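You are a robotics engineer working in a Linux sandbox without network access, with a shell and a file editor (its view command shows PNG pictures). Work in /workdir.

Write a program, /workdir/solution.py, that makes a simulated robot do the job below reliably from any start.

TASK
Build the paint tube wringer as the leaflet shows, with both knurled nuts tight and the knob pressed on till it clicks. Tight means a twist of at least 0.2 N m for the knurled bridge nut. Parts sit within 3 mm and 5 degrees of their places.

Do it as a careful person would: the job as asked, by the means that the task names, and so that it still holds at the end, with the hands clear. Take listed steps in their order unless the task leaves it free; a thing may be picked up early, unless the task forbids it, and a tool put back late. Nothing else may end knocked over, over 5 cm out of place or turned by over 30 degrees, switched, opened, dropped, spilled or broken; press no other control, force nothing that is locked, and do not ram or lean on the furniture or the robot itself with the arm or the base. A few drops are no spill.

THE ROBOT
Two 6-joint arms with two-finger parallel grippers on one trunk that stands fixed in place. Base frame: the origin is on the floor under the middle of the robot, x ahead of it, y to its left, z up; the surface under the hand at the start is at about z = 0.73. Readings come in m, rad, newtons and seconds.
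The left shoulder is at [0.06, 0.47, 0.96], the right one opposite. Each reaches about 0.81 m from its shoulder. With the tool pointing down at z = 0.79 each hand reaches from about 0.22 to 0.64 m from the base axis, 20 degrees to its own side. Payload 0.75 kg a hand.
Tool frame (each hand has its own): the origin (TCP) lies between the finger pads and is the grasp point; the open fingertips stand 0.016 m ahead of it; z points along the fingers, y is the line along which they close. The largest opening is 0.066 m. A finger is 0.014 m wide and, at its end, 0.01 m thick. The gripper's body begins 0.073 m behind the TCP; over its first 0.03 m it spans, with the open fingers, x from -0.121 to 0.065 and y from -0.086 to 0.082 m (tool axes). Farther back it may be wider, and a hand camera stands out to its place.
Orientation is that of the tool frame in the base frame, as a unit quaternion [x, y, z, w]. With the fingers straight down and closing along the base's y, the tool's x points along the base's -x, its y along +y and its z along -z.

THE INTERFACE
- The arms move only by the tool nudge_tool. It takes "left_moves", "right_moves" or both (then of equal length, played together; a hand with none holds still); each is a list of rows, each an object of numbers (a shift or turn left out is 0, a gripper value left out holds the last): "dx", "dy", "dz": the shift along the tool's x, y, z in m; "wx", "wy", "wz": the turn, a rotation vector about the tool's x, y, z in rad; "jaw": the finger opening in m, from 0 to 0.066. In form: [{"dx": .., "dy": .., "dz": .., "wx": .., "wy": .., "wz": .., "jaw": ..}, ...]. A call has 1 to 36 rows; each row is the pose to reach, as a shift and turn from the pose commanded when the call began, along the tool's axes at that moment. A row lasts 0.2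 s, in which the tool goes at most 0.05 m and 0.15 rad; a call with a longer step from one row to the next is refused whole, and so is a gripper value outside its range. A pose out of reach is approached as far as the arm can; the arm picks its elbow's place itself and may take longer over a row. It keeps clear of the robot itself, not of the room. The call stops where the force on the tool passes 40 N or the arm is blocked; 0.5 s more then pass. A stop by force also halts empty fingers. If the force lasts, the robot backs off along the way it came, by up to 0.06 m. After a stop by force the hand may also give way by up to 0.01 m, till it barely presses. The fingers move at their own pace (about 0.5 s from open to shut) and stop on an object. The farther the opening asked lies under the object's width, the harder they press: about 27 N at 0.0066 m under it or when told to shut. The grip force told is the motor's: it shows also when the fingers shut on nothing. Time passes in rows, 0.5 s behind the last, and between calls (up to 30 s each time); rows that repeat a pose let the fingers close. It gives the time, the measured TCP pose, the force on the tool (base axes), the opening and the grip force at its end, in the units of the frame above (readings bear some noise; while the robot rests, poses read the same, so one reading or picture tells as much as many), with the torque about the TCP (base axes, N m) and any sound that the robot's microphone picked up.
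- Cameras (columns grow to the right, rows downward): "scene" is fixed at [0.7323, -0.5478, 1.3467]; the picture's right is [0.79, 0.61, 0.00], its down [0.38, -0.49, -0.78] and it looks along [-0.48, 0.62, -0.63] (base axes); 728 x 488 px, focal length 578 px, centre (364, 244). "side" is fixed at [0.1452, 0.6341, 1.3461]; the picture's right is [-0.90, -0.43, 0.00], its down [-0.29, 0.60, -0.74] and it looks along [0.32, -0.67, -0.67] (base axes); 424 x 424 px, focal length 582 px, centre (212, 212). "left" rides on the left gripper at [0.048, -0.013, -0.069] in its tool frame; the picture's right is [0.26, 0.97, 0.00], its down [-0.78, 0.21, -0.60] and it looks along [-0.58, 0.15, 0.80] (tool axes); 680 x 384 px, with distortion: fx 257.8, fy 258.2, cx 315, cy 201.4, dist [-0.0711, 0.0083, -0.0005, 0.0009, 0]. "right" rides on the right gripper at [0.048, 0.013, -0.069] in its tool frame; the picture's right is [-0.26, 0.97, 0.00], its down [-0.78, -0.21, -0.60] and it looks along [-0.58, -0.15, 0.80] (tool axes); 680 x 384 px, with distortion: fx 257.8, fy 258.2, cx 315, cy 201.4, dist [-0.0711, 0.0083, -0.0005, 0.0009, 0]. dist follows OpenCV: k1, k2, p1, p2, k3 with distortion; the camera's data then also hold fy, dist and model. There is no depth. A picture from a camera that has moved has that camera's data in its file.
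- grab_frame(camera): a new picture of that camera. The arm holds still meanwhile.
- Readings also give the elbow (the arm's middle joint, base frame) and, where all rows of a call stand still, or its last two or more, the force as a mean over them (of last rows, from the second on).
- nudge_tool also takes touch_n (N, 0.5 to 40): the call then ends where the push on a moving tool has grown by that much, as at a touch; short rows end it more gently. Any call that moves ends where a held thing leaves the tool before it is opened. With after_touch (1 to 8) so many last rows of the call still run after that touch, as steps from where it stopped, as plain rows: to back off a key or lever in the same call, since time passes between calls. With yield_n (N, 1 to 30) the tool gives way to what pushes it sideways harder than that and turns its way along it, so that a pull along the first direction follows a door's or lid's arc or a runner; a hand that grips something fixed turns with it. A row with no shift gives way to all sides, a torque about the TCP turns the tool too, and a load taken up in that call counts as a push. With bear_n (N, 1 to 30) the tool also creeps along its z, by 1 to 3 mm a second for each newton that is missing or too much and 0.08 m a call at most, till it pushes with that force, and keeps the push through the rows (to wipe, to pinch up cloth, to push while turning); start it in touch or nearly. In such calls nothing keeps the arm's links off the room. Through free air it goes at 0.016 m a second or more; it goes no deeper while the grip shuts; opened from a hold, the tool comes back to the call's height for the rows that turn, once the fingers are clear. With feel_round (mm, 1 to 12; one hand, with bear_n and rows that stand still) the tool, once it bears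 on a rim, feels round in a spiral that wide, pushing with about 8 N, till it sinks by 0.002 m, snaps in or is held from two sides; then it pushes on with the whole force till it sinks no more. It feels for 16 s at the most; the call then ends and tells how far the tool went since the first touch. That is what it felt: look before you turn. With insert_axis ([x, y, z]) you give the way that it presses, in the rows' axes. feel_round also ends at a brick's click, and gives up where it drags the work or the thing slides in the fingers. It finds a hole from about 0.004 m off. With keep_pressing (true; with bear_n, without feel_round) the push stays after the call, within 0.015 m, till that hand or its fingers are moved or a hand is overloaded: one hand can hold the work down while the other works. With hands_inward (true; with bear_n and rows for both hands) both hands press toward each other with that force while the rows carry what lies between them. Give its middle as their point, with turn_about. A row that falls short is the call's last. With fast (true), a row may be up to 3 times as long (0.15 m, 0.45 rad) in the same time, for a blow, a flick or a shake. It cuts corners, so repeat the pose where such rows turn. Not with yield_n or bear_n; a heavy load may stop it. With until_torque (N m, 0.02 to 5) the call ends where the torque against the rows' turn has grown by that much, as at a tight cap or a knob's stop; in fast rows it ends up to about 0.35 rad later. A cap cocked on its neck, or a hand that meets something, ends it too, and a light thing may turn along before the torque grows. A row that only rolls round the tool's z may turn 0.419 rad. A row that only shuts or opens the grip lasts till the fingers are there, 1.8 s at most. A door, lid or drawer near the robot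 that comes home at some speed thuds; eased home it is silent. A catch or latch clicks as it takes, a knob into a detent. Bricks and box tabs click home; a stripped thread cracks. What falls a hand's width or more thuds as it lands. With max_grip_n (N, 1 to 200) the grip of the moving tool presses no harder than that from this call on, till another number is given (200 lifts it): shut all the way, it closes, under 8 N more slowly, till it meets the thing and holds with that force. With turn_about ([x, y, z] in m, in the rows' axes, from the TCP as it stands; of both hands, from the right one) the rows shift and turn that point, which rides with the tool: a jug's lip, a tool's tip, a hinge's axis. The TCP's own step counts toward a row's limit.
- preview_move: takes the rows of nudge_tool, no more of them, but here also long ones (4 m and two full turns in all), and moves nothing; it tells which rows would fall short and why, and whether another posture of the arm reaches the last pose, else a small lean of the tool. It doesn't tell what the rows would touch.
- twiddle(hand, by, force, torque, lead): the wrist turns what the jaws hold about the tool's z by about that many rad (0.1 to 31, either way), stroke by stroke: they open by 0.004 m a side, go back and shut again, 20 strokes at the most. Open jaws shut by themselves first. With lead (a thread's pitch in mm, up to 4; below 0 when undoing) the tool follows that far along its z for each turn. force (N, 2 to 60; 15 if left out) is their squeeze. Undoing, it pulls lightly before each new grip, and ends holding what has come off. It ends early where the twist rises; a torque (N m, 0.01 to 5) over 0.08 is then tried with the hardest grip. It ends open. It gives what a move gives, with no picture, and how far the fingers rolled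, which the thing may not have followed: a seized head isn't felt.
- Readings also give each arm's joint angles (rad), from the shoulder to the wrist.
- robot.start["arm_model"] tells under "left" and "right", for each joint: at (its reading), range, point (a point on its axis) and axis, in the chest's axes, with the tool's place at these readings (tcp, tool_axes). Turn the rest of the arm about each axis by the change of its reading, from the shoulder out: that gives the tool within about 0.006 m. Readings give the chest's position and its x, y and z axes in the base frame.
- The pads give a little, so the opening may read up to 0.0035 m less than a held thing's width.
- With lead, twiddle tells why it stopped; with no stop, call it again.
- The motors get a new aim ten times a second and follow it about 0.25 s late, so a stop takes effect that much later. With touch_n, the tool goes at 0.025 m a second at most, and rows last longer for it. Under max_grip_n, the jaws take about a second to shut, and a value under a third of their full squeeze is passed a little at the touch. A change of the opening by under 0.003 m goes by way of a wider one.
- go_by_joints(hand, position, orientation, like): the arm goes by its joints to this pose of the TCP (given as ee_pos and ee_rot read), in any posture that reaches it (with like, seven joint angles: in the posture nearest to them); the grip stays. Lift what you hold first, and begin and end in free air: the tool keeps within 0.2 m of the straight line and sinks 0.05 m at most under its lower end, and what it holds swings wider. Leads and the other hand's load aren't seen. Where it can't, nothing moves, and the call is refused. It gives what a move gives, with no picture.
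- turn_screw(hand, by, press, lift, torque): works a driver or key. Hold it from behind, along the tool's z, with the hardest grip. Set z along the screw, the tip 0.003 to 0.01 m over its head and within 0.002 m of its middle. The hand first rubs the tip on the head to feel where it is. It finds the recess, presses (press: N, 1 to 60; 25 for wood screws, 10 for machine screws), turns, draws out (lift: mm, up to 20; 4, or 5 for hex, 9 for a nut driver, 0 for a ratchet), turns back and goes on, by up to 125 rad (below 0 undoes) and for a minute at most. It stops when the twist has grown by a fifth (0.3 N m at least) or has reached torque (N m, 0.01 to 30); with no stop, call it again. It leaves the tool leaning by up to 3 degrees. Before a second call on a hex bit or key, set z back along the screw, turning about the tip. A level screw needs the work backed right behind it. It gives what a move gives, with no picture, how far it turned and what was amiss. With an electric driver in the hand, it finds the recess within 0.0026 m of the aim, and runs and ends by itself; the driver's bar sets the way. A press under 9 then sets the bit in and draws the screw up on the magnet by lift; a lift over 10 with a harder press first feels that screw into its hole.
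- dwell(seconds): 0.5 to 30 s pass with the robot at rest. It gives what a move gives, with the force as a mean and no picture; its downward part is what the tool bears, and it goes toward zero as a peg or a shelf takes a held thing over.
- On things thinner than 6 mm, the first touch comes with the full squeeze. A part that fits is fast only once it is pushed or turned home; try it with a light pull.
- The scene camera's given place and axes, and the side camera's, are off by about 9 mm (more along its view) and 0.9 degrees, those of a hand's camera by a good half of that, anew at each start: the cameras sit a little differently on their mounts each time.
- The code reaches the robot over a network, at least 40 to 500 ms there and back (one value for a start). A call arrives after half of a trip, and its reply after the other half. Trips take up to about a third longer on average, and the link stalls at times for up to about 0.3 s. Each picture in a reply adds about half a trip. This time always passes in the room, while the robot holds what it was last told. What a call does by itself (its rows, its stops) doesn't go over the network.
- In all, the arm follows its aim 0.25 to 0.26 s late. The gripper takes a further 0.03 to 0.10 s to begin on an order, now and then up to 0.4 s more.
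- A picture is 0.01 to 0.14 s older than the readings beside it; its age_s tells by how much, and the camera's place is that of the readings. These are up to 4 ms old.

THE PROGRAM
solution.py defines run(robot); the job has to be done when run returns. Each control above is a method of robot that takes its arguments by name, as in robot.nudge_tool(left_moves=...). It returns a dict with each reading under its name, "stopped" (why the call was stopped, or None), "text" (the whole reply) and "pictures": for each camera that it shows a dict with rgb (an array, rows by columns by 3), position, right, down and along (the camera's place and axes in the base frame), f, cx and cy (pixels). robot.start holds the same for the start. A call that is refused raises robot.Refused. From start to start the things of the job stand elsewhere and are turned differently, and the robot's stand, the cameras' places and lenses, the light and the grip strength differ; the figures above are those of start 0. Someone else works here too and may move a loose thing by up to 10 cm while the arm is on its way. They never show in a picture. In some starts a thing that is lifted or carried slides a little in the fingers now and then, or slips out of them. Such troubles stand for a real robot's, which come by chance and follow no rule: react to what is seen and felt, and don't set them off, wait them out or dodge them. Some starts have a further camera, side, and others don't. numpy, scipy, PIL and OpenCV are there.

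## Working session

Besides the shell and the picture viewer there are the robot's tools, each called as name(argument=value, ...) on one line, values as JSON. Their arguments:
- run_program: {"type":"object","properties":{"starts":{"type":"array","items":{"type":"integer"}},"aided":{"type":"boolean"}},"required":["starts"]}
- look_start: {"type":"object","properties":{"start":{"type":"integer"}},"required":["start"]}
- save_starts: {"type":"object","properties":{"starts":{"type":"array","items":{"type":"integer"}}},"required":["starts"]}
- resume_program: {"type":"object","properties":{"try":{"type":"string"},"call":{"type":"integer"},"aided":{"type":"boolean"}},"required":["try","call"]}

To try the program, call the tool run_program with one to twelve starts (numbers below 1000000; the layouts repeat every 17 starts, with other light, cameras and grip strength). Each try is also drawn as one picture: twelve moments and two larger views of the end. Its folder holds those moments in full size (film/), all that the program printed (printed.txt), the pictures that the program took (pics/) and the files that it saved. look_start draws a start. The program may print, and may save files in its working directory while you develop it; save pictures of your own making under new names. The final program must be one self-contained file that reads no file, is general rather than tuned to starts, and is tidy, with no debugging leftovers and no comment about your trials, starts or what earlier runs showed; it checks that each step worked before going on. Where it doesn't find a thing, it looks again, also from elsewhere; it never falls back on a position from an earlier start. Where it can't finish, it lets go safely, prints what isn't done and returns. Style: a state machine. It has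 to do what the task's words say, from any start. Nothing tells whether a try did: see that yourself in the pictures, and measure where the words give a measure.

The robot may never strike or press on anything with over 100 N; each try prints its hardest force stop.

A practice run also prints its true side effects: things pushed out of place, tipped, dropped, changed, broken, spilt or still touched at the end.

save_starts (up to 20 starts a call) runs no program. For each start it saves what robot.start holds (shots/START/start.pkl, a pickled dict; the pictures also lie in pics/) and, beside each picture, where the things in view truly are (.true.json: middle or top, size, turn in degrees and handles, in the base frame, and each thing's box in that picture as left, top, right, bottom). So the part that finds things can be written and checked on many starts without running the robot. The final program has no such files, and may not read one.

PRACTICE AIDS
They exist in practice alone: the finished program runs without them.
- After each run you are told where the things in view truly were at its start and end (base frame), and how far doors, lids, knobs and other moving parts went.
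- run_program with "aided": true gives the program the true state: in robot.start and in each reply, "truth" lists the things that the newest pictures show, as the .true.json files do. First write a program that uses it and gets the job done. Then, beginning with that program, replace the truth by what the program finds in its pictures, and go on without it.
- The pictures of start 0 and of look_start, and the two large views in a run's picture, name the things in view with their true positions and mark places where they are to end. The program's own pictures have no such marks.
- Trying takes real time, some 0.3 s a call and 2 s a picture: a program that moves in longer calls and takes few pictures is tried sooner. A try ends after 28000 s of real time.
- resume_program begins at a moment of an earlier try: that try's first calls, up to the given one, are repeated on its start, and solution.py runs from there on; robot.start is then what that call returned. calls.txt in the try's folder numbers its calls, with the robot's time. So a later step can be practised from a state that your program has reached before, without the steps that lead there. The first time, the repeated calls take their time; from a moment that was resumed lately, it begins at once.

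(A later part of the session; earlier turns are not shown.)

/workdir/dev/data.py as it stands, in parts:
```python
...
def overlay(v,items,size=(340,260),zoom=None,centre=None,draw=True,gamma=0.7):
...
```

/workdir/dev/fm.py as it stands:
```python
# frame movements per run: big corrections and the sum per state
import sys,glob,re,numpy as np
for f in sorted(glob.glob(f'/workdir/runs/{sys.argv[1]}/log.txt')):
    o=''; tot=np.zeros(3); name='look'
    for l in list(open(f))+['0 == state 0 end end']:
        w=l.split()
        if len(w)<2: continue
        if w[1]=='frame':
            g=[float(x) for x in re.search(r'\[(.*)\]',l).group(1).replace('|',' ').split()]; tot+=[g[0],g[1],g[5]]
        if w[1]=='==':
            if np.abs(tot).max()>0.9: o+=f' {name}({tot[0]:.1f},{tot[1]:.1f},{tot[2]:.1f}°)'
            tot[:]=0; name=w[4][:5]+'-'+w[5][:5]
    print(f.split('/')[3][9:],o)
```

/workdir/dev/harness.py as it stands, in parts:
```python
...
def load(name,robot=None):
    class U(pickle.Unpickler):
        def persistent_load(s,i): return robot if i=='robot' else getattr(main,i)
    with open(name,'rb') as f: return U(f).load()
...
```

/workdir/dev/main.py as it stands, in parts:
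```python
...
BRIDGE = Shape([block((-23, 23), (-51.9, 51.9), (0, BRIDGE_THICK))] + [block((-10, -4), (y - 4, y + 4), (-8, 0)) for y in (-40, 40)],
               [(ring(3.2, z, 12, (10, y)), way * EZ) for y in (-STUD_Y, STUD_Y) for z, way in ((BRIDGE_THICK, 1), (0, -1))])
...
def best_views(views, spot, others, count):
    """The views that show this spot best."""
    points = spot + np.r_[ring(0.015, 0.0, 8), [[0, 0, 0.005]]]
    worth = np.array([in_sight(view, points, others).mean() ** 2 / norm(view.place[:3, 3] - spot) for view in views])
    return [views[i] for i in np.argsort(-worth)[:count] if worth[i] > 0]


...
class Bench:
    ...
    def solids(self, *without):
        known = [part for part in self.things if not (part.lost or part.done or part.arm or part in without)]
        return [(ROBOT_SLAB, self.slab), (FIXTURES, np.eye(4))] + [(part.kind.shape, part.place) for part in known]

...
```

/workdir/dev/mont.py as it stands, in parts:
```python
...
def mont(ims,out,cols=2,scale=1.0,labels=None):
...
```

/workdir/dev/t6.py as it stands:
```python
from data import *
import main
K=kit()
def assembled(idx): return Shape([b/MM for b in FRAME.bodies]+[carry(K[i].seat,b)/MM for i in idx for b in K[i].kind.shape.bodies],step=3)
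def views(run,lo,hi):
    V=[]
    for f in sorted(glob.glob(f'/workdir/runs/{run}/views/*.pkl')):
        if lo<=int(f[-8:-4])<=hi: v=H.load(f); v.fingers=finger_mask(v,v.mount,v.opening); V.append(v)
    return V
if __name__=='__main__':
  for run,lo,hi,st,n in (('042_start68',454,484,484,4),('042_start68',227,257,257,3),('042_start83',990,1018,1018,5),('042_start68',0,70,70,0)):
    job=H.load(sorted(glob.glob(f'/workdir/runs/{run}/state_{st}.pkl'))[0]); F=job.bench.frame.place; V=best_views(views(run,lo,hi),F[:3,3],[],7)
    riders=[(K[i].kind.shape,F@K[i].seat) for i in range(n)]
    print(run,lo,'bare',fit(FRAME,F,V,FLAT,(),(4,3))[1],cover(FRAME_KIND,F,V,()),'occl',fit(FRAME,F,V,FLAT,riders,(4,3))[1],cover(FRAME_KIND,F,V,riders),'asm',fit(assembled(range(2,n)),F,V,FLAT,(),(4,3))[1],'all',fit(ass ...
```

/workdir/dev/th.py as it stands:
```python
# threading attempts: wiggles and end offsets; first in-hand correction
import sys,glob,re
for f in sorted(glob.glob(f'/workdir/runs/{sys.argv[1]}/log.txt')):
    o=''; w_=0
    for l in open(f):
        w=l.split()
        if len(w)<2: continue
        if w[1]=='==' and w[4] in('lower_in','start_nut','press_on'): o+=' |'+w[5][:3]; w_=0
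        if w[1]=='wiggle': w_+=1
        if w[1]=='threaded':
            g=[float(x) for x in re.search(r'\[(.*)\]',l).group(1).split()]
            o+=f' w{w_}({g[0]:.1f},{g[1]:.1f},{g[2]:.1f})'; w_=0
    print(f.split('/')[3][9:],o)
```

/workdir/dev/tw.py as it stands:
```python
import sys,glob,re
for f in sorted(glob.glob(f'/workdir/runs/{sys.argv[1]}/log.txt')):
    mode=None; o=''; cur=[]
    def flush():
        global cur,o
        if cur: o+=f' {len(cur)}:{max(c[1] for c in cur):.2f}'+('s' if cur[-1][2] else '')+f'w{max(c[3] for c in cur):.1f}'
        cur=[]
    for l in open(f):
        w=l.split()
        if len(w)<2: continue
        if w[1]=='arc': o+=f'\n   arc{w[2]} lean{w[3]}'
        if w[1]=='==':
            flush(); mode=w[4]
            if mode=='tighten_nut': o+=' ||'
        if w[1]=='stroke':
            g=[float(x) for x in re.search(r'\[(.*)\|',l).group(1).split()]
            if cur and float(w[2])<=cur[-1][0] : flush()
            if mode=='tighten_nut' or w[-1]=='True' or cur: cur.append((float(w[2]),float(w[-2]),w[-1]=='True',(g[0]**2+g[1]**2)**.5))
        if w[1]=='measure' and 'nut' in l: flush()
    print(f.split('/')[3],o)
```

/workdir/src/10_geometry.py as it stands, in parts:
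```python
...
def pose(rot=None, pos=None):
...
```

run_program(starts=[87,89,90,91,97,98,99,101,105,112])

```text
start 87: the program ran to its end; ended at 1363 s after 758 calls; force stops 0; side effects: none; picture: runs/044_start87/film.png
truly, at the start (base frame, m): steel drive roller middle [0.43, 0.243, 0.753], turned 0.0 degrees; brass roller middle [0.53, 0.255, 0.753], turned 0.0 degrees; black bridge middle [0.395, -0.186, 0.738], turned -7.0 degrees; knurled bridge nut middle [0.596, 0.234, 0.745], turned -30.0 degrees; knurled bridge nut middle [0.346, -0.103, 0.745], turned 99.0 degrees; cream knob middle [0.637, -0.026, 0.749], turned 9.0 degrees; wringer frame middle [0.493, 0.08, 0.784], turned -90.0 degrees; wringer work mat middle [0.49, 0.08, 0.743], turned -90.0 degrees
truly, at the end (base frame, m): steel drive roller middle [0.509, 0.07, 0.776], turned -1.0 degrees; brass roller middle [0.51, 0.082, 0.797], turned -1.0 degrees; black bridge middle [0.516, 0.081, 0.812], turned -91.0 degrees; knurled bridge nut middle [0.527, 0.12, 0.828], turned 4.0 degrees; knurled bridge nut middle [0.525, 0.04, 0.828], turned 123.0 degrees; cream knob middle [0.508, 0.016, 0.776], turned 179.0 degrees
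The wringer is built.
calls 758 t 1362.9 real 1647 cpu 124 MB 266

start 89: the program ran to its end; ended at 1270 s after 756 calls; force stops 0; side effects: none; picture: runs/044_start89/film.png
truly, at the start (base frame, m): steel drive roller middle [0.329, 0.243, 0.753], turned 0.0 degrees; brass roller middle [0.429, 0.255, 0.753], turned 0.0 degrees; black bridge middle [0.485, -0.026, 0.745], turned -20.0 degrees; knurled bridge nut middle [0.378, -0.126, 0.745], turned 38.0 degrees; knurled bridge nut middle [0.244, -0.077, 0.745], turned 97.0 degrees; cream knob middle [0.292, 0.021, 0.749], turned 163.0 degrees; wringer frame middle [0.392, 0.08, 0.784], turned -90.0 degrees; wringer work mat middle [0.39, 0.08, 0.743], turned -90.0 degrees; wringer leaflet middle [0.693, 0.116, 0.863], turned -88.0 degrees
truly, at the end (base frame, m): steel drive roller middle [0.41, 0.07, 0.776], turned 0.0 degrees; brass roller middle [0.41, 0.081, 0.797], turned -1.0 degrees; black bridge middle [0.417, 0.08, 0.812], turned -91.0 degrees; knurled bridge nut middle [0.427, 0.04, 0.828], turned 104.0 degrees; knurled bridge nut middle [0.427, 0.12, 0.828], turned 164.0 degrees; cream knob middle [0.409, 0.016, 0.776], turned 0.0 degrees; wringer frame middle [0.392, 0.081, 0.784], turned -91.0 degrees
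The wringer is built.
calls 756 t 1270.1 real 1606 cpu 130 MB 272

start 90: the program ran to its end; ended at 1332 s after 651 calls; force stops 0; side effects: none; picture: runs/044_start90/film.png
truly, at the start (base frame, m): steel drive roller middle [0.28, 0.293, 0.753], turned 0.0 degrees; brass roller middle [0.38, 0.305, 0.753], turned 0.0 degrees; black bridge middle [0.373, -0.01, 0.747], turned -79.0 degrees; knurled bridge nut middle [0.476, -0.028, 0.745], turned 47.0 degrees; knurled bridge nut middle [0.278, -0.016, 0.745], turned -6.0 degrees; cream knob middle [0.298, -0.143, 0.744], turned -23.0 degrees; wringer frame middle [0.343, 0.13, 0.784], turned -90.0 degrees; wringer work mat middle [0.34, 0.13, 0.743], turned -90.0 degrees; wringer leaflet middle [0.652, 0.098, 0.863], turned -96.0 degrees
truly, at the end (base frame, m): steel drive roller middle [0.352, 0.117, 0.776], turned -5.0 degrees; brass roller middle [0.353, 0.128, 0.797], turned -6.0 degrees; black bridge middle [0.36, 0.127, 0.812], turned -96.0 degrees; knurled bridge nut middle [0.366, 0.086, 0.828], turned -21.0 degrees; knurled bridge nut middle [0.374, 0.166, 0.828], turned 74.0 degrees; cream knob middle [0.347, 0.064, 0.776], turned -5.0 degrees; wringer frame middle [0.336, 0.13, 0.784], turned -96.0 degrees; wringer work mat middle [0.339, 0.131, 0.743], turned -90.0 degrees
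The wringer is built.
calls 651 t 1332.0 real 1617 cpu 161 MB 272

start 91: the program ran to its end; ended at 2173 s after 648 calls; force stops 0; side effects: none; picture: runs/044_start91/film.png
truly, at the start (base frame, m): steel drive roller middle [0.38, 0.193, 0.753], turned 0.0 degrees; brass roller middle [0.48, 0.205, 0.753], turned 0.0 degrees; black bridge middle [0.303, -0.209, 0.742], turned 88.0 degrees; knurled bridge nut middle [0.322, 0.147, 0.745], turned 22.0 degrees; knurled bridge nut middle [0.563, -0.081, 0.745], turned -40.0 degrees; cream knob middle [0.313, 0.01, 0.749], turned 80.0 degrees; wringer frame middle [0.442, 0.03, 0.784], turned -90.0 degrees; wringer work mat middle [0.44, 0.03, 0.743], turned -90.0 degrees
truly, at the end (base frame, m): steel drive roller middle [0.46, 0.018, 0.776], turned 0.0 degrees; brass roller middle [0.46, 0.03, 0.797], turned 0.0 degrees; black bridge middle [0.263, -0.158, 0.753], turned 90.0 degrees; knurled bridge nut middle [0.322, 0.147, 0.745], turned 22.0 degrees; knurled bridge nut middle [0.563, -0.081, 0.745], turned -40.0 degrees; cream knob middle [0.313, 0.01, 0.749], turned 80.0 degrees
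Trouble: stopped in row 11 (right hand): the held thing left the tool; the commanded pose is now the measured one
Trouble: could not get hold of the bridge
Trouble: no hand can take the bridge
Trouble: no hand can take the bridge
Trouble: no hand can take the bridge
Not done: bridge, left nut, right nut, knob
calls 648 t 2172.8 real 2132 cpu 619 MB 269

start 97: the program ran to its end; ended at 1786 s after 827 calls; force stops 0; side effects: none; picture: runs/044_start97/film.png
truly, at the start (base frame, m): steel drive roller middle [0.38, 0.243, 0.753], turned 0.0 degrees; brass roller middle [0.48, 0.255, 0.753], turned 0.0 degrees; black bridge middle [0.579, 0.029, 0.745], turned 89.0 degrees; knurled bridge nut middle [0.556, 0.238, 0.745], turned 107.0 degrees; knurled bridge nut middle [0.339, -0.135, 0.745], turned 161.0 degrees; cream knob middle [0.384, -0.251, 0.741], turned -108.0 degrees; wringer frame middle [0.443, 0.08, 0.784], turned -90.0 degrees; wringer work mat middle [0.44, 0.08, 0.743], turned -90.0 degrees
truly, at the end (base frame, m): steel drive roller middle [0.46, 0.07, 0.776], turned -1.0 degrees; brass roller middle [0.46, 0.081, 0.797], turned -1.0 degrees; black bridge middle [0.467, 0.08, 0.812], turned -91.0 degrees; knurled bridge nut middle [0.478, 0.12, 0.828], turned -114.0 degrees; knurled bridge nut middle [0.476, 0.04, 0.828], turned 121.0 degrees; cream knob middle [0.459, 0.016, 0.776], turned -1.0 degrees
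Trouble: stopped in row 4 (left hand): the held thing left the tool; the commanded pose is now the measured one
Trouble: stopped in row 11 (left hand): the held thing left the tool; the commanded pose is now the measured one
The wringer is built.
calls 827 t 1785.8 real 1995 cpu 300 MB 269

start 98: the program ran to its end; ended at 1353 s after 640 calls; force stops 0; side effects: none; picture: runs/044_start98/film.png
truly, at the start (base frame, m): steel drive roller middle [0.33, 0.243, 0.753], turned 0.0 degrees; brass roller middle [0.43, 0.255, 0.753], turned 0.0 degrees; black bridge middle [0.486, -0.179, 0.743], turned 178.0 degrees; knurled bridge nut middle [0.375, -0.178, 0.745], turned -135.0 degrees; knurled bridge nut middle [0.53, 0.004, 0.745], turned 105.0 degrees; cream knob middle [0.323, -0.112, 0.749], turned -116.0 degrees; wringer frame middle [0.393, 0.08, 0.784], turned -90.0 degrees; wringer work mat middle [0.39, 0.08, 0.743], turned -90.0 degrees; wringer leaflet middle [0.709, 0.126, 0.863], turned -80.0 degrees
truly, at the end (base frame, m): steel drive roller middle [0.41, 0.07, 0.776], turned 1.0 degrees; brass roller middle [0.41, 0.082, 0.797], turned 1.0 degrees; black bridge middle [0.417, 0.081, 0.812], turned -89.0 degrees; knurled bridge nut middle [0.427, 0.041, 0.828], turned 31.0 degrees; knurled bridge nut middle [0.426, 0.121, 0.828], turned -112.0 degrees; cream knob middle [0.411, 0.016, 0.776], turned -179.0 degrees; wringer frame middle [0.392, 0.081, 0.784], turned -89.0 degrees
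The wringer is built.
calls 640 t 1352.8 real 1632 cpu 175 MB 272

start 99: the program ran to its end; ended at 1723 s after 805 calls; force stops 0; side effects: none; picture: runs/044_start99/film.png
truly, at the start (base frame, m): steel drive roller middle [0.38, 0.193, 0.753], turned 0.0 degrees; brass roller middle [0.48, 0.205, 0.753], turned 0.0 degrees; black bridge middle [0.392, -0.234, 0.742], turned -126.0 degrees; knurled bridge nut middle [0.542, 0.128, 0.745], turned 9.0 degrees; knurled bridge nut middle [0.56, 0.065, 0.745], turned -9.0 degrees; cream knob middle [0.298, -0.117, 0.749], turned -80.0 degrees; wringer frame middle [0.443, 0.03, 0.784], turned -90.0 degrees; wringer work mat middle [0.44, 0.03, 0.743], turned -90.0 degrees
truly, at the end (base frame, m): steel drive roller middle [0.461, 0.021, 0.776], turned 0.0 degrees; brass roller middle [0.461, 0.033, 0.797], turned 0.0 degrees; black bridge middle [0.468, 0.032, 0.812], turned -90.0 degrees; knurled bridge nut middle [0.478, 0.072, 0.828], turned 90.0 degrees; knurled bridge nut middle [0.478, -0.008, 0.828], turned 45.0 degrees; cream knob middle [0.461, -0.033, 0.776], turned 0.0 degrees
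Trouble: stopped in row 18 (right hand): the held thing left the tool; the commanded pose is now the measured one
The wringer is built.
calls 805 t 1722.6 real 1917 cpu 181 MB 272

start 101: the program ran to its end; ended at 1376 s after 663 calls; force stops 0; side effects: none; picture: runs/044_start101/film.png
truly, at the start (base frame, m): steel drive roller middle [0.38, 0.293, 0.753], turned 0.0 degrees; brass roller middle [0.48, 0.305, 0.753], turned 0.0 degrees; black bridge middle [0.476, -0.146, 0.742], turned -86.0 degrees; knurled bridge nut middle [0.564, 0.186, 0.745], turned 178.0 degrees; knurled bridge nut middle [0.331, 0.088, 0.745], turned 36.0 degrees; cream knob middle [0.314, 0.251, 0.749], turned 142.0 degrees; wringer frame middle [0.443, 0.13, 0.784], turned -90.0 degrees; wringer work mat middle [0.44, 0.13, 0.743], turned -90.0 degrees
truly, at the end (base frame, m): steel drive roller middle [0.46, 0.119, 0.776], turned 0.0 degrees; brass roller middle [0.46, 0.13, 0.797], turned 0.0 degrees; black bridge middle [0.467, 0.129, 0.812], turned -90.0 degrees; knurled bridge nut middle [0.477, 0.17, 0.828], turned 91.0 degrees; knurled bridge nut middle [0.477, 0.09, 0.828], turned -180.0 degrees; cream knob middle [0.461, 0.065, 0.776], turned 0.0 degrees; wringer frame middle [0.443, 0.13, 0.784], turned -90.0 degrees; wringer work mat middle [0.44, 0.13, 0.743], turned -90.0 degrees
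Trouble: stopped in row 4 (left hand): the held thing left the tool; the commanded pose is now the measured one
The wringer is built.
calls 663 t 1376.2 real 1648 cpu 185 MB 271

start 105: the program ran to its end; ended at 1412 s after 815 calls; force stops 0; side effects: none; picture: runs/044_start105/film.png
truly, at the start (base frame, m): steel drive roller middle [0.28, 0.193, 0.753], turned 0.0 degrees; brass roller middle [0.38, 0.205, 0.753], turned 0.0 degrees; black bridge middle [0.46, 0.037, 0.745], turned 67.0 degrees; knurled bridge nut middle [0.214, -0.218, 0.745], turned -92.0 degrees; knurled bridge nut middle [0.303, -0.12, 0.745], turned 69.0 degrees; cream knob middle [0.397, -0.085, 0.749], turned -129.0 degrees; wringer frame middle [0.343, 0.03, 0.784], turned -90.0 degrees; wringer work mat middle [0.34, 0.03, 0.743], turned -90.0 degrees; wringer leaflet middle [0.637, 0.118, 0.863], turned -89.0 degrees
truly, at the end (base frame, m): steel drive roller middle [0.361, 0.019, 0.776], turned 0.0 degrees; brass roller middle [0.36, 0.031, 0.797], turned 0.0 degrees; black bridge middle [0.368, 0.03, 0.812], turned -90.0 degrees; knurled bridge nut middle [0.378, -0.01, 0.828], turned -170.0 degrees; knurled bridge nut middle [0.378, 0.07, 0.828], turned -158.0 degrees; cream knob middle [0.361, -0.034, 0.776], turned 0.0 degrees
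Trouble: the left nut does not get tight
The wringer is built.
calls 815 t 1412.4 real 1756 cpu 160 MB 271

start 112: the program ran to its end; ended at 1259 s after 638 calls; force stops 0; side effects: none; picture: runs/044_start112/film.png
truly, at the start (base frame, m): steel drive roller middle [0.43, 0.343, 0.753], turned 0.0 degrees; brass roller middle [0.53, 0.355, 0.753], turned 0.0 degrees; black bridge middle [0.508, 0.063, 0.745], turned -180.0 degrees; knurled bridge nut middle [0.579, 0.142, 0.745], turned -96.0 degrees; knurled bridge nut middle [0.507, -0.114, 0.737], turned 44.0 degrees; cream knob middle [0.424, -0.121, 0.741], turned 114.0 degrees; wringer frame middle [0.493, 0.18, 0.784], turned -90.0 degrees; wringer work mat middle [0.49, 0.18, 0.743], turned -90.0 degrees; wringer leaflet middle [0.8, 0.257, 0.863], turned -86.0 degrees
truly, at the end (base frame, m): steel drive roller middle [0.51, 0.169, 0.776], turned 0.0 degrees; brass roller middle [0.51, 0.18, 0.797], turned 0.0 degrees; black bridge middle [0.517, 0.181, 0.812], turned -90.0 degrees; knurled bridge nut middle [0.527, 0.22, 0.828], turned 128.0 degrees; knurled bridge nut middle [0.527, 0.14, 0.828], turned 125.0 degrees; cream knob middle [0.51, 0.115, 0.776], turned 0.0 degrees; wringer frame middle [0.492, 0.18, 0.784], turned -90.0 degrees; wringer work mat middle [0.49, 0.18, 0.743], turned -90.0 degrees
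The wringer is built.
calls 638 t 1258.8 real 1619 cpu 210 MB 260
```

```bash
cd /workdir; awk '$1>=140' runs/044_start91/log.txt | grep -E "== state|TROUBLE|!!|found|plan|measure|at grip|load|lay|laid" | cut -c1-150 | head -70; python3 dev/tw.py "044*"; python3 dev/fm.py "044*"; python3 dev/th.py "044*"
```

```text
154 load brass roller [-0.2 -0.1 0.5|0.3 -0.5 -0.1] 0.467 0.522 0.0211
158 == state 158 lower_in bridge t=345.7
158 plan 2.42 right <-135.6,-220.7,21.5 y-90 t17> <24.6,-19.4,89.8 y94 t24>
162 measure bridge [-0.1 0.1 -0.2|-0.1 0.1 0.0] 0.607
165 at grip bridge [0.5 -0.3 -0.5|-0.1 -0.0 -0.0] [0.1 0.4 1.9]
168 load bridge [0.5 0.2 -0.5|0.0 0.2 0.4] 0.605 0.613 0.0459
169 !! stopped in row 11 (right hand): the held thing left the tool; the commanded pose is now the measured one
169 TROUBLE stopped in row 11 (right hand): the held thing left the tool; the commanded pose is now the measured one
169 == state 169 recover bridge t=378.2
200 found frame <-0.0,0.3,-0.0 y0 t0> 0.465
200 found bridge <-212.3,-408.2,31.0 y180 t43> 0.741
200 found left nut <-117.8,117.2,-0.0 y-0 t0> 0.711
200 found right nut <123.2,-110.8,-0.0 y-0 t0> 0.683
200 found knob <-126.9,-19.8,0.0 y0 t0> 0.652
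200 == state 200 lower_in bridge t=462.0
200 plan 5.81 right <-204.1,-398.0,40.2 y119 t60> <25.0,-2.7,89.6 y-87 t18>
205 measure bridge [7.3 2.2 -0.5|0.5 4.1 2.6] 0.212
233 found bridge <-212.5,-407.3,30.6 y180 t42> 0.787
233 plan 5.81 right <-204.2,-397.3,39.9 y119 t59> <25.0,-2.7,89.6 y-87 t18>
238 measure bridge [7.3 1.0 -0.2|-0.1 3.8 2.4] 0.251
265 found bridge <-210.8,-406.1,32.8 y180 t43> 0.789
265 plan 8.73 right <-208.6,-381.1,36.2 y124 t59> <27.0,-19.3,90.0 y-90 t22>
270 measure bridge [-2.9 -0.4 -0.1|-0.1 -0.3 -2.4] 0.159
298 found bridge <-212.5,-407.2,30.5 y180 t43> 0.789
298 plan 5.8 right <-204.3,-397.0,39.7 y120 t60> <25.0,-2.7,89.6 y-87 t18>
303 measure bridge [7.4 2.6 -0.5|0.5 4.1 2.5] 0.204
331 found bridge <-212.4,-407.5,30.7 y180 t43> 0.791
331 plan 7.38 right <-204.2,-400.4,40.2 y-73 t51> None
335 measure bridge [-3.9 1.7 0.0|0.2 -0.1 -3.4] 0
362 found bridge <-212.6,-406.9,30.4 y180 t41> 0.78
362 plan 5.15 right <-204.1,-397.3,40.0 y117 t58> <25.0,-2.7,89.6 y-87 t18>
367 measure bridge [8.2 3.1 -0.0|-0.2 3.1 2.5] 0.211
394 found bridge <-212.7,-407.3,30.6 y180 t43> 0.779
394 TROUBLE could not get hold of the bridge
394 == state 394 recover bridge t=1198.2
425 found frame <-0.0,0.2,-0.0 y0 t0> 0.482
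425 found bridge <-212.4,-407.2,30.6 y180 t43> 0.777
425 found left nut <-117.9,117.3,-0.0 y-0 t0> 0.72
425 found right nut <123.1,-110.8,-0.0 y-0 t0> 0.684
425 found knob <-127.0,-19.8,0.0 y0 t0> 0.618
425 == state 425 lower_in bridge t=1302.2
425 plan 7.41 right <-204.2,-400.0,40.0 y-73 t52> None
429 measure bridge [-3.3 2.6 -0.0|-0.1 -0.1 -3.4] 0
456 found bridge <-212.8,-406.7,30.3 y180 t44> 0.79
456 plan 7.36 right <-204.7,-399.4,39.8 y-73 t52> None
460 measure bridge [-3.8 2.8 -0.2|-0.2 -0.2 -3.4] 0
487 found bridge <-212.5,-407.6,30.6 y180 t43> 0.784
487 plan 7.34 right <-204.4,-400.2,40.1 y-73 t52> None
491 measure bridge [-4.1 3.2 0.1|-0.2 -0.1 -3.5] 0
518 found bridge <-192.2,-176.4,10.7 y-1 t46> 0.344
518 plan inf None None None
518 TROUBLE no hand can take the bridge
518 == state 518 recover bridge t=1655.6
549 found frame <-0.0,0.2,-0.0 y0 t0> 0.477
549 found bridge <-192.2,-176.4,9.6 y178 t46> 0.295
549 found left nut <-117.9,117.2,-0.0 y-0 t0> 0.722
549 found right nut <123.1,-110.8,-0.0 y-0 t0> 0.699
549 found knob <-127.0,-19.8,0.0 y0 t0> 0.615
549 == state 549 lower_in bridge t=1770.3
549 plan inf None None None
549 TROUBLE no hand can take the bridge
549 == state 549 recover bridge t=1770.3
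580 found frame <-0.0,0.3,-0.0 y0 t0> 0.482
580 found bridge <-212.6,-406.8,30.4 y180 t42> 0.78
580 found left nut <-117.8,117.2,-0.0 y-0 t0> 0.726
580 found right nut <123.1,-110.8,-0.0 y-0 t0> 0.692
580 found knob <-127.0,-19.8,0.0 y0 t0> 0.617
580 == state 580 lower_in bridge t=1885.2
580 plan 5.79 right <-204.4,-396.8,39.7 y119 t59> <25.0,-2.7,89.6 y-87 t18>
585 measure bridge [7.0 1.8 -0.2|0.0 3.7 2.4] 0.238
044_start101 
   arc42 lean5 1:0.31sw0.5 || 10:0.33sw0.7 10:0.36sw1.1
   arc41 lean0 1:0.28sw0.7 || 10:0.32sw1.1 10:0.29sw1.3 10:0.31sw1.4 10:0.36sw1.6
044_start105 
   arc41 lean20 1:0.06sw0.9 || 10:0.08w0.5 10:0.08w0.3 10:0.07w0.3 10:0.06w0.4 10:0.07w0.5 10:0.07w0.5 10:0.07w0.3 10:0.09w0.3 10:0.08w0.5 10:0.09w0.5 10:0.08w0.5 10:0.07w0.5
   arc42 lean5 1:0.39sw0.8 || 10:0.43sw1.1 10:0.41sw0.9
   arc28 lean20 1:0.39sw0.7 || 10:0.32sw1.2 10:0.34sw1.4
044_start112 
   arc43 lean10 1:0.29sw0.6 || 10:0.46sw0.4 10:0.43sw0.5
   arc28 lean5 1:0.30sw0.4 || 10:0.39sw1.3 10:0.46sw2.4
044_start87 
   arc21 lean15 1:0.28sw1.3 || 10:0.42sw0.7 10:0.37sw0.9
   arc16 lean35 1:0.16sw1.7 || 10:0.24sw1.7 10:0.27sw1.9 10:0.31sw1.6 10:0.26sw0.9
044_start89 
   arc43 lean20 1:0.30sw0.6 || 10:0.28sw0.8 10:0.32sw0.7 10:0.35sw1.3
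   arc24 lean30 1:0.18sw0.4 || 10:0.20sw2.1 10:0.21sw1.6 10:0.24sw1.8 4:0.14w2.3 4:0.13w2.8 10:0.23sw1.4 10:0.23sw1.6 10:0.25sw1.4 10:0.23sw0.9
044_start90 
   arc42 lean5 1:0.33sw1.1 || 10:0.42sw0.9 10:0.36sw1.0
   arc40 lean25 1:0.30sw1.8 || 10:0.32sw0.7 10:0.28sw1.4 10:0.29sw1.9 8:0.27sw2.5
044_start91 
044_start97 
   arc42 lean5 1:0.28sw1.1 || 10:0.28sw0.4 10:0.38sw1.1
   arc19 lean30 1:0.28sw1.4 || 10:0.24sw1.8 10:0.22sw1.1 10:0.26sw1.0 10:0.25sw0.7 10:0.28sw1.0
044_start98 
   arc41 lean20 1:0.37sw0.1 || 10:0.31sw1.2 10:0.32sw0.8 10:0.27sw1.3 10:0.33sw1.4
   arc41 lean0 1:0.38sw0.8 || 10:0.39sw0.8 10:0.35sw0.5
044_start99 
   arc23 lean15 1:0.27sw1.9 || 10:0.36sw0.9 10:0.30sw1.4
   arc16 lean35 1:0.34sw1.0 || 10:0.26sw1.3 10:0.24sw1.2 10:0.28sw1.4 10:0.27sw1.3
101 
105  tight-left(-1.1,0.5,0.5°)
112  run_n-left(1.1,0.1,0.3°)
87  run_n-left(1.9,0.8,0.0°) tight-left(-1.1,0.5,0.6°) run_n-right(-1.4,-0.9,-1.4°)
89  tight-left(0.4,-0.3,-1.0°)
90  run_n-right(-6.4,-0.4,-5.1°)
91 
97  tight-right(-1.1,-0.3,0.2°)
98 
99  run_n-left(1.3,0.6,0.5°) run_n-right(0.1,1.2,0.4°)
101  |ste w0(0.9,0.3,-0.6) |bra w0(0.6,0.1,0.6) |bri |bri w0(0.2,-0.7,0.1) |lef w0(0.1,0.0,6.5) |rig w0(-0.2,-0.2,6.7) |kno w0(-0.1,0.2,-0.0)
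105  |ste w0(0.3,-0.8,0.3) |bra w0(0.6,-0.9,-0.8) |bri w0(0.9,-0.8,-0.6) |lef w0(-0.2,-0.1,6.0) |lef |rig w0(-0.2,-0.1,6.2) |kno w0(-0.0,-1.3,0.7)
112  |ste w0(0.1,1.0,0.6) |bra w0(0.6,-0.0,-0.2) |bri w0(-0.2,0.7,0.2) |lef w0(0.5,-0.3,7.0) |rig w0(-0.2,-1.0,6.4) |kno w0(1.1,-2.1,0.3)
87  |ste w1(0.6,-0.8,-0.2) |bra w0(0.3,-0.1,1.2) |bri w0(0.1,0.3,-0.1) |lef w0(-0.2,-0.3,6.2) |rig w0(-0.3,-0.3,5.9) |kno w0(0.3,-2.6,0.7)
89  |ste w0(0.1,0.0,0.5) |bra w0(0.6,0.7,-0.1) |bri w0(-0.4,-0.6,-0.3) |lef w0(-0.3,-0.0,5.8) |rig w0(-0.1,-0.0,5.9) |kno w0(-0.1,-0.3,0.0)
90  |ste w0(0.4,-0.1,-0.6) |bra w0(0.3,-1.2,-0.6) |bri w0(0.2,-0.4,-0.3) |lef w0(0.1,-0.4,6.6) |rig w0(-0.3,0.4,5.9) |kno w0(0.2,0.5,0.1)
91  |ste w1(-0.1,0.5,1.8) |bra w0(0.2,-0.4,-0.2) |bri |bri |bri |bri |bri
97  |ste w0(0.1,0.3,1.3) |bra w0(0.6,-0.4,-0.4) |bri |bri |bri w0(0.4,-0.7,-0.0) |lef w0(-0.2,0.2,6.0) |rig w0(-0.2,-0.1,5.9) |kno w1(6.6,-12.7,-4.1) w0(1.1,-1.6,0.8)
98  |ste w0(0.5,-0.5,-0.1) |bra w0(0.7,-0.6,-0.1) |bri w0(0.4,0.5,-0.1) |lef w0(0.0,0.3,5.6) |rig w0(-0.0,-1.3,7.2) |kno w0(0.5,-0.9,-0.1)
99  |ste w0(0.8,-0.8,-0.4) |bra w0(0.2,0.3,1.2) |bri |bri w0(0.2,0.7,0.5) |lef w1(-0.3,0.0,5.9) |rig w0(0.1,-0.1,5.9) |kno w0(-0.3,0.2,-0.4)
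```

View /workdir/runs/044_start91/film.png

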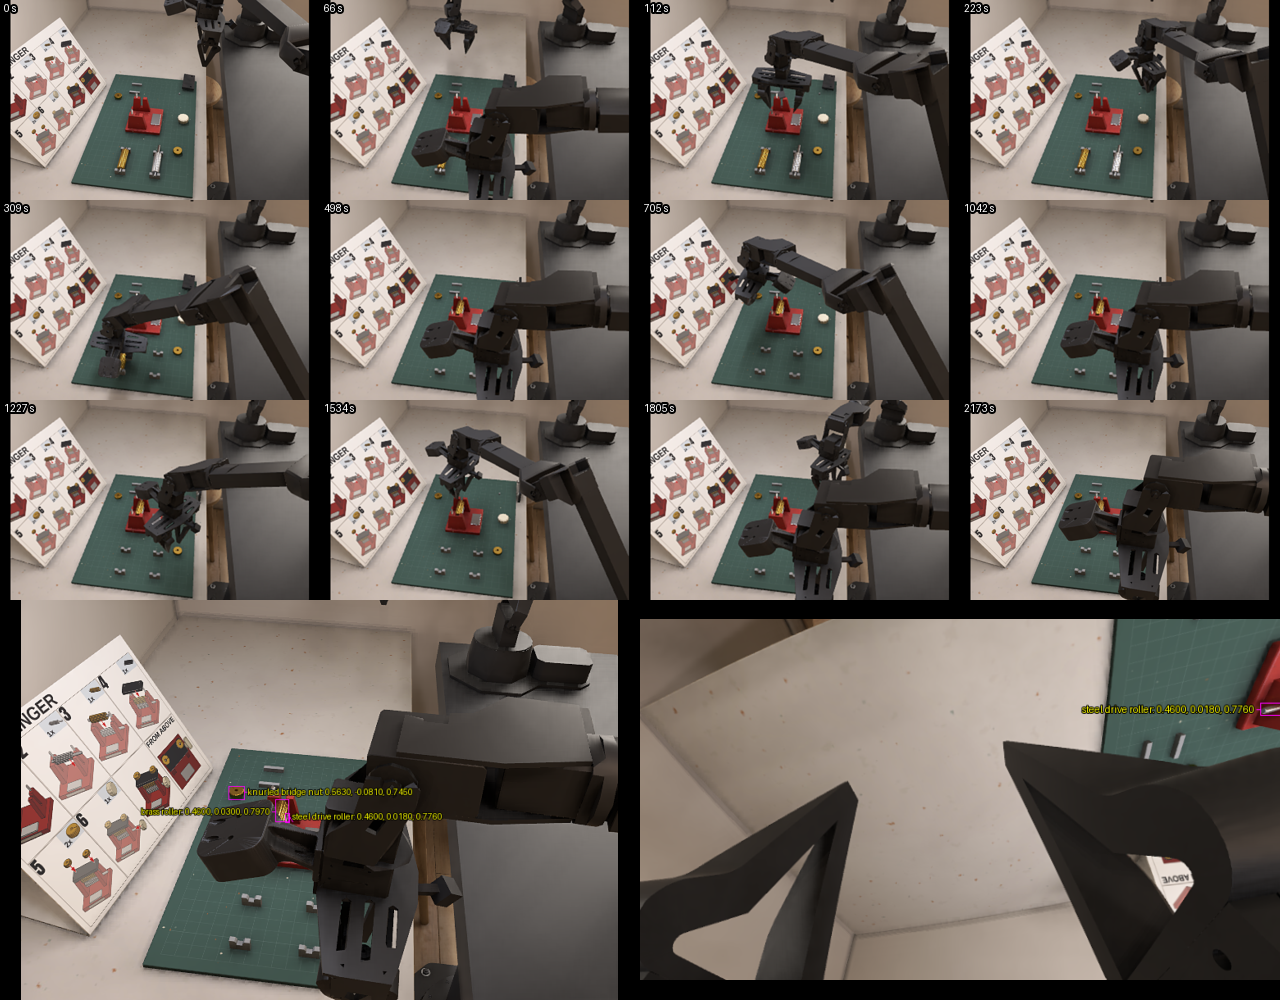

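```bash
cd /workdir/dev && cat > t14.py <<'E'
from t6 import *
run='044_start91'; job=H.load(f'/workdir/runs/{run}/state_200.pkl'); b=job.bench; V=[v for v in views(run,170,200)]
oth=b.solids(b.parts[2]); P=b.parts[2].place
B=best_views(V,P[:3,3],oth,3); ims=[overlay(v,[(BRIDGE,P)],zoom=2,size=(340,260)) for v in B]
v=views(run,205,205)[0]; ims.append(overlay(v,[(BRIDGE,P)],zoom=.6,size=(340,260)))
c=np.array([-.177,-.188,.015]); B=best_views(V,c,oth,8); print([v.call for v in B],[v.located for v in B])
ims+=[overlay(v,[(BRIDGE,pose(None,c))],zoom=2,draw=False) for v in B]
mont(ims,'/workdir/v/a.png',4)
E
python3 t14.py; sed -n 166,170p ../runs/044_start91/replies.txt | cut -c1-330; grep -A22 "^169 == state" ../runs/044_start91/log.txt | grep candidates | cut -c1-170 | tail -14
```

```text
[175, 186] [np.True_, np.True_]
166 nudge_tool {'right_moves': 3} clock: 373.5 | right_ee_pos: [0.3086, -0.1952, 0.7607] | right_contact_force: [-1.2, -0.2, 2.1] | right_mean force: [0.17, -0.01, 2.06] | right_ft_torque: [0.11, -0.09, 0.03] | right_gripper_width: 0.0459 | right_gripper_force: 26.9 | right_joint angles: [0.906, 0.628, 0.0, 1.759, -0.152, 1.068,
167 nudge_tool {'right_moves': 4} clock: 374.9 | right_ee_pos: [0.3081, -0.1952, 0.7815] | right_contact_force: [-0.6, -0.9, -2.1] | right_ft_torque: [0.11, -0.01, -0.04] | right_gripper_width: 0.0459 | right_gripper_force: 27.3 | right_joint angles: [0.909, 0.583, 0.0, 1.754, -0.148, 1.126, -0.658] | right joints allow a turn a
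168 grab_frame {'camera': 'right'} taken
169 nudge_tool {'right_moves': 36} clock: 378.2 | right_ee_pos: [0.3124, -0.1914, 0.8725] | right_contact_force: [1.5, 2.3, 0.0] | right_ft_torque: [0.03, -0.03, 0.01] | right_gripper_width: 0.0002 | right_gripper_force: 21.3 | right_joint angles: [0.906, 0.412, 0.0, 1.682, -0.138, 1.356, -0.635] | right joints allow a turn abou
170 nudge_tool {'right_moves': 3} clock: 379.5 | right_ee_pos: [0.3109, -0.1919, 0.872] | right_contact_force: [1.6, 1.2, 0.6] | right_mean force: [1.65, 2.18, -0.17] | right_ft_torque: [-0.05, -0.01, 0.02] | right_gripper_width: 0.0101 | right_gripper_force: 0.1 | right_joint angles: [0.906, 0.412, 0.0, 1.686, -0.136, 1.356, -0
200   candidates <-0.0,0.3,-0.0 y0 t0> 0.465 <4.8,38.5,0.0 y-147 t0> 0.118
200   candidates <-0.0,0.3,-0.0 y0 t0> 0.465 <-3.7,-45.3,-0.0 y118 t0> 0.15
200   candidates <-0.0,0.3,-0.0 y0 t0> 0.465 <-209.3,-244.9,-8.0 y19 t0> 0
200   candidates <-133.2,-238.0,6.6 y-180 t16> 0.0126
200   candidates <-194.2,-171.3,-1.4 y-0 t16> 0.246
200   candidates <40.0,5.0,8.0 y0 t0> 0
200   candidates <-188.0,-268.0,0.0 y105 t0> 0
200   candidates <22.4,37.5,20.1 y79 t30> 0
200   candidates <-10.2,410.7,83.5 y157 t24> 0.364
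200   candidates <-197.0,-316.0,88.0 y75 t0> 0
200   candidates <-212.3,-408.2,31.0 y180 t43> 0.741
200   candidates <-117.8,117.2,-0.0 y-0 t0> 0.711
200   candidates <-117.8,117.2,-0.0 y-0 t0> 0.711 <123.2,-110.8,-0.0 y-0 t0> 0.683
200   candidates <-126.9,-19.8,0.0 y0 t0> 0.652
```

View /workdir/v/a.png

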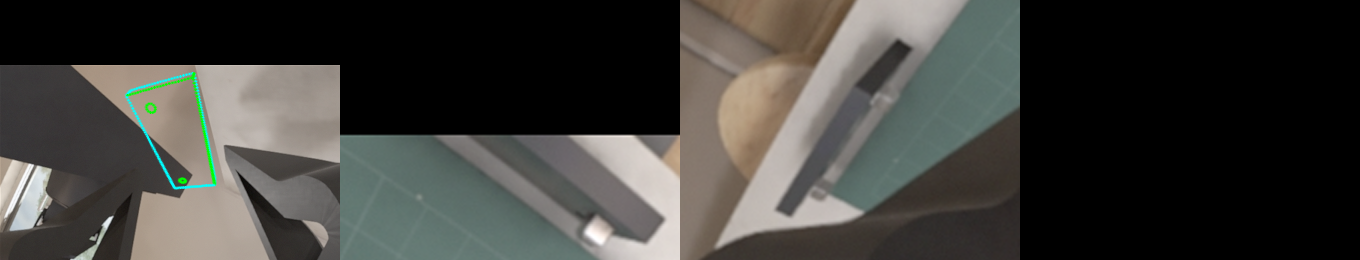

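```bash
cd /workdir && ls runs/044_start89 runs/044_start89/film | head -50 | tr '\n' ' '; echo; awk '/== state.*run_nut_down left/{f=1} f&&c<200{print;c++} /tighten_nut/{if(f)exit}' runs/044_start105/log.txt | grep -v settle | tail -32 | cut -c1-140; echo ---- 90; awk '/== state.*run_nut_down right/{f=1} f{print} /tighten_nut right/{exit}' runs/044_start90/log.txt | grep -v settle | cut -c1-140 | head -60
```

```text
runs/044_start89: calls.txt film film.png fits.pkl log.txt moves.pkl pics printed.txt replies.txt solution.py state_120.pkl state_163.pkl state_193.pkl state_214.pkl state_336.pkl state_391.pkl state_416.pkl state_564.pkl state_70.pkl state_713.pkl state_754.pkl views  runs/044_start89/film: 00_0s.png 01_49s.png 02_91s.png 03_126s.png 04_214s.png 05_295s.png 06_423s.png 07_589s.png 08_808s.png 09_947s.png 10_1106s.png 11_1270s.png 
210 == state 210 run_nut_down left nut t=424.0
210 arc 41 20
211 stroke 1.89 6 [-0.2 1.0 0.1|-0.2 -0.0 -0.2] 25.7 0 False
212 stroke 3.78 5.7 [0.3 0.8 0.4|0.1 -0.5 -0.1] 25.7 0.09 False
213 stroke 5.4 5.44 [0.4 0.2 0.4|0.1 0.2 -0.0] 26 0.05 False
221 stroke 1.89 5.14 [-0.8 0.8 0.2|0.1 0.1 -0.2] 25.6 0.04 False
222 stroke 3.78 4.84 [-0.1 0.9 0.3|0.3 -0.4 -0.1] 25.6 0.11 False
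223 stroke 5.4 4.58 [0.2 0.1 0.4|0.2 0.4 -0.1] 25.6 0.09 False
224 frame [-0.1 0.5 -0.1|0.0 -0.0 -0.2] 0.506
224 measure left nut [-0.0 -0.1 -0.1|0.0 0.0 0.0] 0.774
237 stroke 1.89 4.2 [-0.1 0.9 0.2|0.1 0.0 -0.1] 26.3 0.02 False
238 stroke 3.78 3.9 [0.3 0.7 0.4|0.2 -0.1 -0.1] 26.2 0.12 False
239 stroke 5.4 3.64 [0.4 -0.1 0.4|0.1 -0.1 0.3] 26.2 0.05 False
246 stroke 1.89 3.34 [-0.3 0.6 0.0|0.1 -0.0 0.2] 26.2 0.09 False
247 stroke 3.78 3.04 [0.1 0.7 0.4|0.1 -0.5 0.0] 26.2 0.06 False
248 stroke 5.4 2.78 [0.2 0.1 0.5|-0.1 -0.3 0.2] 26.2 0.09 False
249 frame [-0.0 -0.1 -0.2|0.0 -0.0 -0.0] 0.515
249 measure left nut [0.0 -0.1 -0.0|0.0 0.0 0.0] 0.778
256 stroke 1.89 2.46 [-0.5 0.9 0.1|0.0 -0.0 0.3] 25.9 0.06 False
257 stroke 3.78 2.16 [-0.0 1.1 0.6|0.2 -0.4 0.1] 25.9 0.08 False
258 stroke 5.4 1.9 [0.2 0.1 0.3|0.0 -0.1 0.1] 25.6 0.07 False
265 stroke 1.89 1.6 [-0.7 0.8 0.1|0.1 -0.0 0.1] 25.6 0.09 False
266 stroke 3.78 1.3 [-0.0 0.9 0.4|0.2 -0.4 0.1] 26.1 0.06 True
267 frame [-0.1 -0.1 -0.1|0.1 -0.0 0.1] 0.566
267 measure left nut [-0.1 0.2 -0.3|-0.1 0.0 -0.0] 0.784
267 == state 267 tighten_nut left nut t=570.0
---- 90
384 == state 384 run_nut_down right nut t=831.7
384 arc 40 25
385 stroke 1.89 6 [0.2 0.5 4.9|-0.6 -0.3 0.4] 26.4 0.02 False
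386 stroke 3.78 5.7 [0.2 0.4 0.8|0.1 -0.0 -0.3] 26.4 0.08 False
387 stroke 5.27 5.46 [0.3 0.1 0.8|0.2 0.3 0.2] 26.4 0.06 False
398 stroke 1.89 5.16 [-0.7 0.7 0.1|-0.4 -0.2 -0.2] 26.5 0.01 False
399 stroke 3.78 4.86 [-0.2 0.9 0.4|0.0 -0.7 0.6] 26.5 0.14 False
400 stroke 5.27 4.62 [0.1 0.1 0.5|-0.1 0.0 0.3] 26.5 0.06 False
401 frame [0.1 -0.0 -0.1|0.1 -0.0 0.1] 0.641
401 measure right nut [0.0 0.1 0.4|-0.0 0.0 -0.0] 0.873
408 stroke 1.89 4.32 [-0.9 1.1 -0.0|-0.2 0.0 -0.2] 26.1 0.06 False
409 stroke 3.78 4.02 [-0.1 1.3 0.3|0.2 -0.4 0.4] 26.1 0.06 False
410 stroke 5.27 3.79 [0.5 0.8 0.3|-0.0 -0.1 0.2] 26.1 0.04 False
417 stroke 1.89 3.49 [-0.8 1.2 -0.0|-0.2 -0.1 -0.1] 26.4 0.06 False
418 stroke 3.78 3.18 [-0.4 1.1 0.6|0.0 -0.3 0.3] 26.4 0.07 False
419 stroke 5.27 2.95 [0.3 0.5 0.7|-0.1 -0.1 0.1] 26.4 0.09 False
420 frame [-0.0 0.1 -0.2|0.1 -0.1 -0.0] 0.638
420 measure right nut [0.0 0.1 0.0|-0.0 0.0 -0.0] 0.89
428 stroke 1.89 2.65 [-1.2 1.0 0.0|-0.2 -0.1 -0.3] 26.4 0.03 False
429 stroke 3.78 2.35 [-0.0 1.0 0.4|0.1 -0.3 0.3] 26.4 0.1 False
430 stroke 5.27 2.11 [0.4 0.2 0.6|0.1 -0.2 0.4] 26.4 0.05 False
437 stroke 1.89 1.81 [-0.9 1.0 0.1|-0.2 -0.3 0.2] 26.2 0.08 False
438 stroke 3.78 1.51 [-0.1 0.8 0.6|0.2 -0.2 0.4] 26.2 0.09 False
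439 stroke 5.27 1.27 [0.1 0.3 0.6|-0.1 -0.2 0.3] 26.2 0.07 False
440 frame [-0.1 0.1 -0.2|0.0 -0.1 -0.1] 0.634
440 measure right nut [0.0 0.1 0.0|-0.0 0.0 0.0] 0.891
447 stroke 1.89 0.971 [-1.2 1.2 0.1|-0.2 -0.0 -0.3] 26.3 0.04 False
448 stroke 2.3 0.907 [-1.2 1.7 0.2|-0.2 -0.4 0.2] 26 0.05 False
449 stroke 2.43 0.886 [-1.1 1.8 0.3|-0.1 -0.2 -0.0] 26 0.03 False
450 stroke 2.57 0.864 [-1.1 2.0 0.4|-0.2 -0.2 0.2] 26 0 False
451 frame [-0.5 0.2 0.1|-0.0 0.1 0.2] 0.633
451 measure right nut [-0.1 -0.1 -0.4|0.0 -0.0 -0.0] 0.791
457 stroke 0.135 0.801 [-0.1 0.4 0.3|0.0 -0.0 0.2] 25.9 0.05 False
458 stroke 0.27 0.779 [0.1 0.3 0.0|-0.1 -0.1 0.0] 25.9 0.06 False
459 stroke 0.405 0.758 [0.1 0.4 0.4|-0.4 -0.2 0.1] 25.7 0.04 False
460 stroke 0.54 0.736 [0.2 0.4 0.3|-0.3 -0.1 0.0] 25.7 0.06 False
461 stroke 0.675 0.715 [0.5 0.5 0.1|-0.5 -0.1 0.1] 25.6 0.09 False
462 stroke 0.81 0.693 [0.3 0.5 0.1|-0.5 -0.1 -0.2] 25.6 0.09 False
463 stroke 0.945 0.672 [0.6 0.5 0.3|-0.3 -0.2 -0.2] 25.6 0.03 False
464 stroke 1.08 0.65 [0.8 0.4 0.4|-0.5 0.0 -0.2] 25.6 0.05 False
465 stroke 1.22 0.629 [0.8 0.1 0.3|-0.4 -0.4 0.1] 25.6 0.07 False
466 stroke 1.35 0.607 [0.6 0.2 0.3|-0.6 -0.2 -0.2] 25.6 0.09 False
467 stroke 1.49 0.586 [0.7 0.0 0.4|-0.5 -0.2 -0.1] 25.6 0.04 False
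468 stroke 1.62 0.564 [0.4 0.3 0.6|-0.8 -0.2 -0.1] 25.6 0.03 False
469 stroke 1.76 0.543 [0.3 -0.4 0.2|-0.4 -0.2 -0.1] 25.6 0.01 False
470 stroke 1.89 0.522 [0.1 -0.1 0.9|-0.7 -0.1 -0.2] 25.6 0.04 False
471 stroke 2.03 0.5 [-1.4 -1.4 0.4|-0.4 -0.2 0.2] 25.6 0.04 False
472 stroke 2.16 0.479 [-2.6 -1.8 0.9|-0.6 -0.2 -0.2] 25.6 0.05 False
473 frame [-1.7 -0.2 0.2|-0.0 0.0 -1.6] 0.571
473 measure right nut [-0.0 -0.0 0.3|-0.0 -0.0 0.0] 0.796
480 stroke 0.135 0.457 [0.1 0.2 0.0|-0.4 -0.1 0.1] 25.7 0.08 False
481 stroke 0.27 0.436 [0.5 0.3 -0.0|-0.7 -0.3 -0.1] 25.7 0.06 False
482 stroke 0.405 0.414 [0.6 0.2 0.0|-0.5 -0.1 0.2] 25.7 0.03 False
483 stroke 0.54 0.393 [0.3 0.3 -0.1|-0.4 -0.3 -0.3] 25.7 0.05 False
484 stroke 0.675 0.371 [0.4 0.2 -0.2|-0.6 -0.1 -0.1] 25.7 0.05 False
485 stroke 0.81 0.35 [0.6 0.3 -0.1|-0.5 -0.3 -0.2] 25.7 0.06 False
486 stroke 0.945 0.328 [0.6 0.3 -0.2|-0.5 -0.3 -0.2] 25.7 0.02 False
487 stroke 1.08 0.307 [1.0 0.0 -0.2|-0.3 -0.1 -0.1] 25.7 0.06 False
488 stroke 1.22 0.285 [0.7 -0.0 -0.0|-0.4 -0.2 -0.3] 25.7 0.08 False
489 stroke 1.35 0.264 [0.7 0.3 0.5|-0.7 -0.1 -0.2] 25.7 0 False
```

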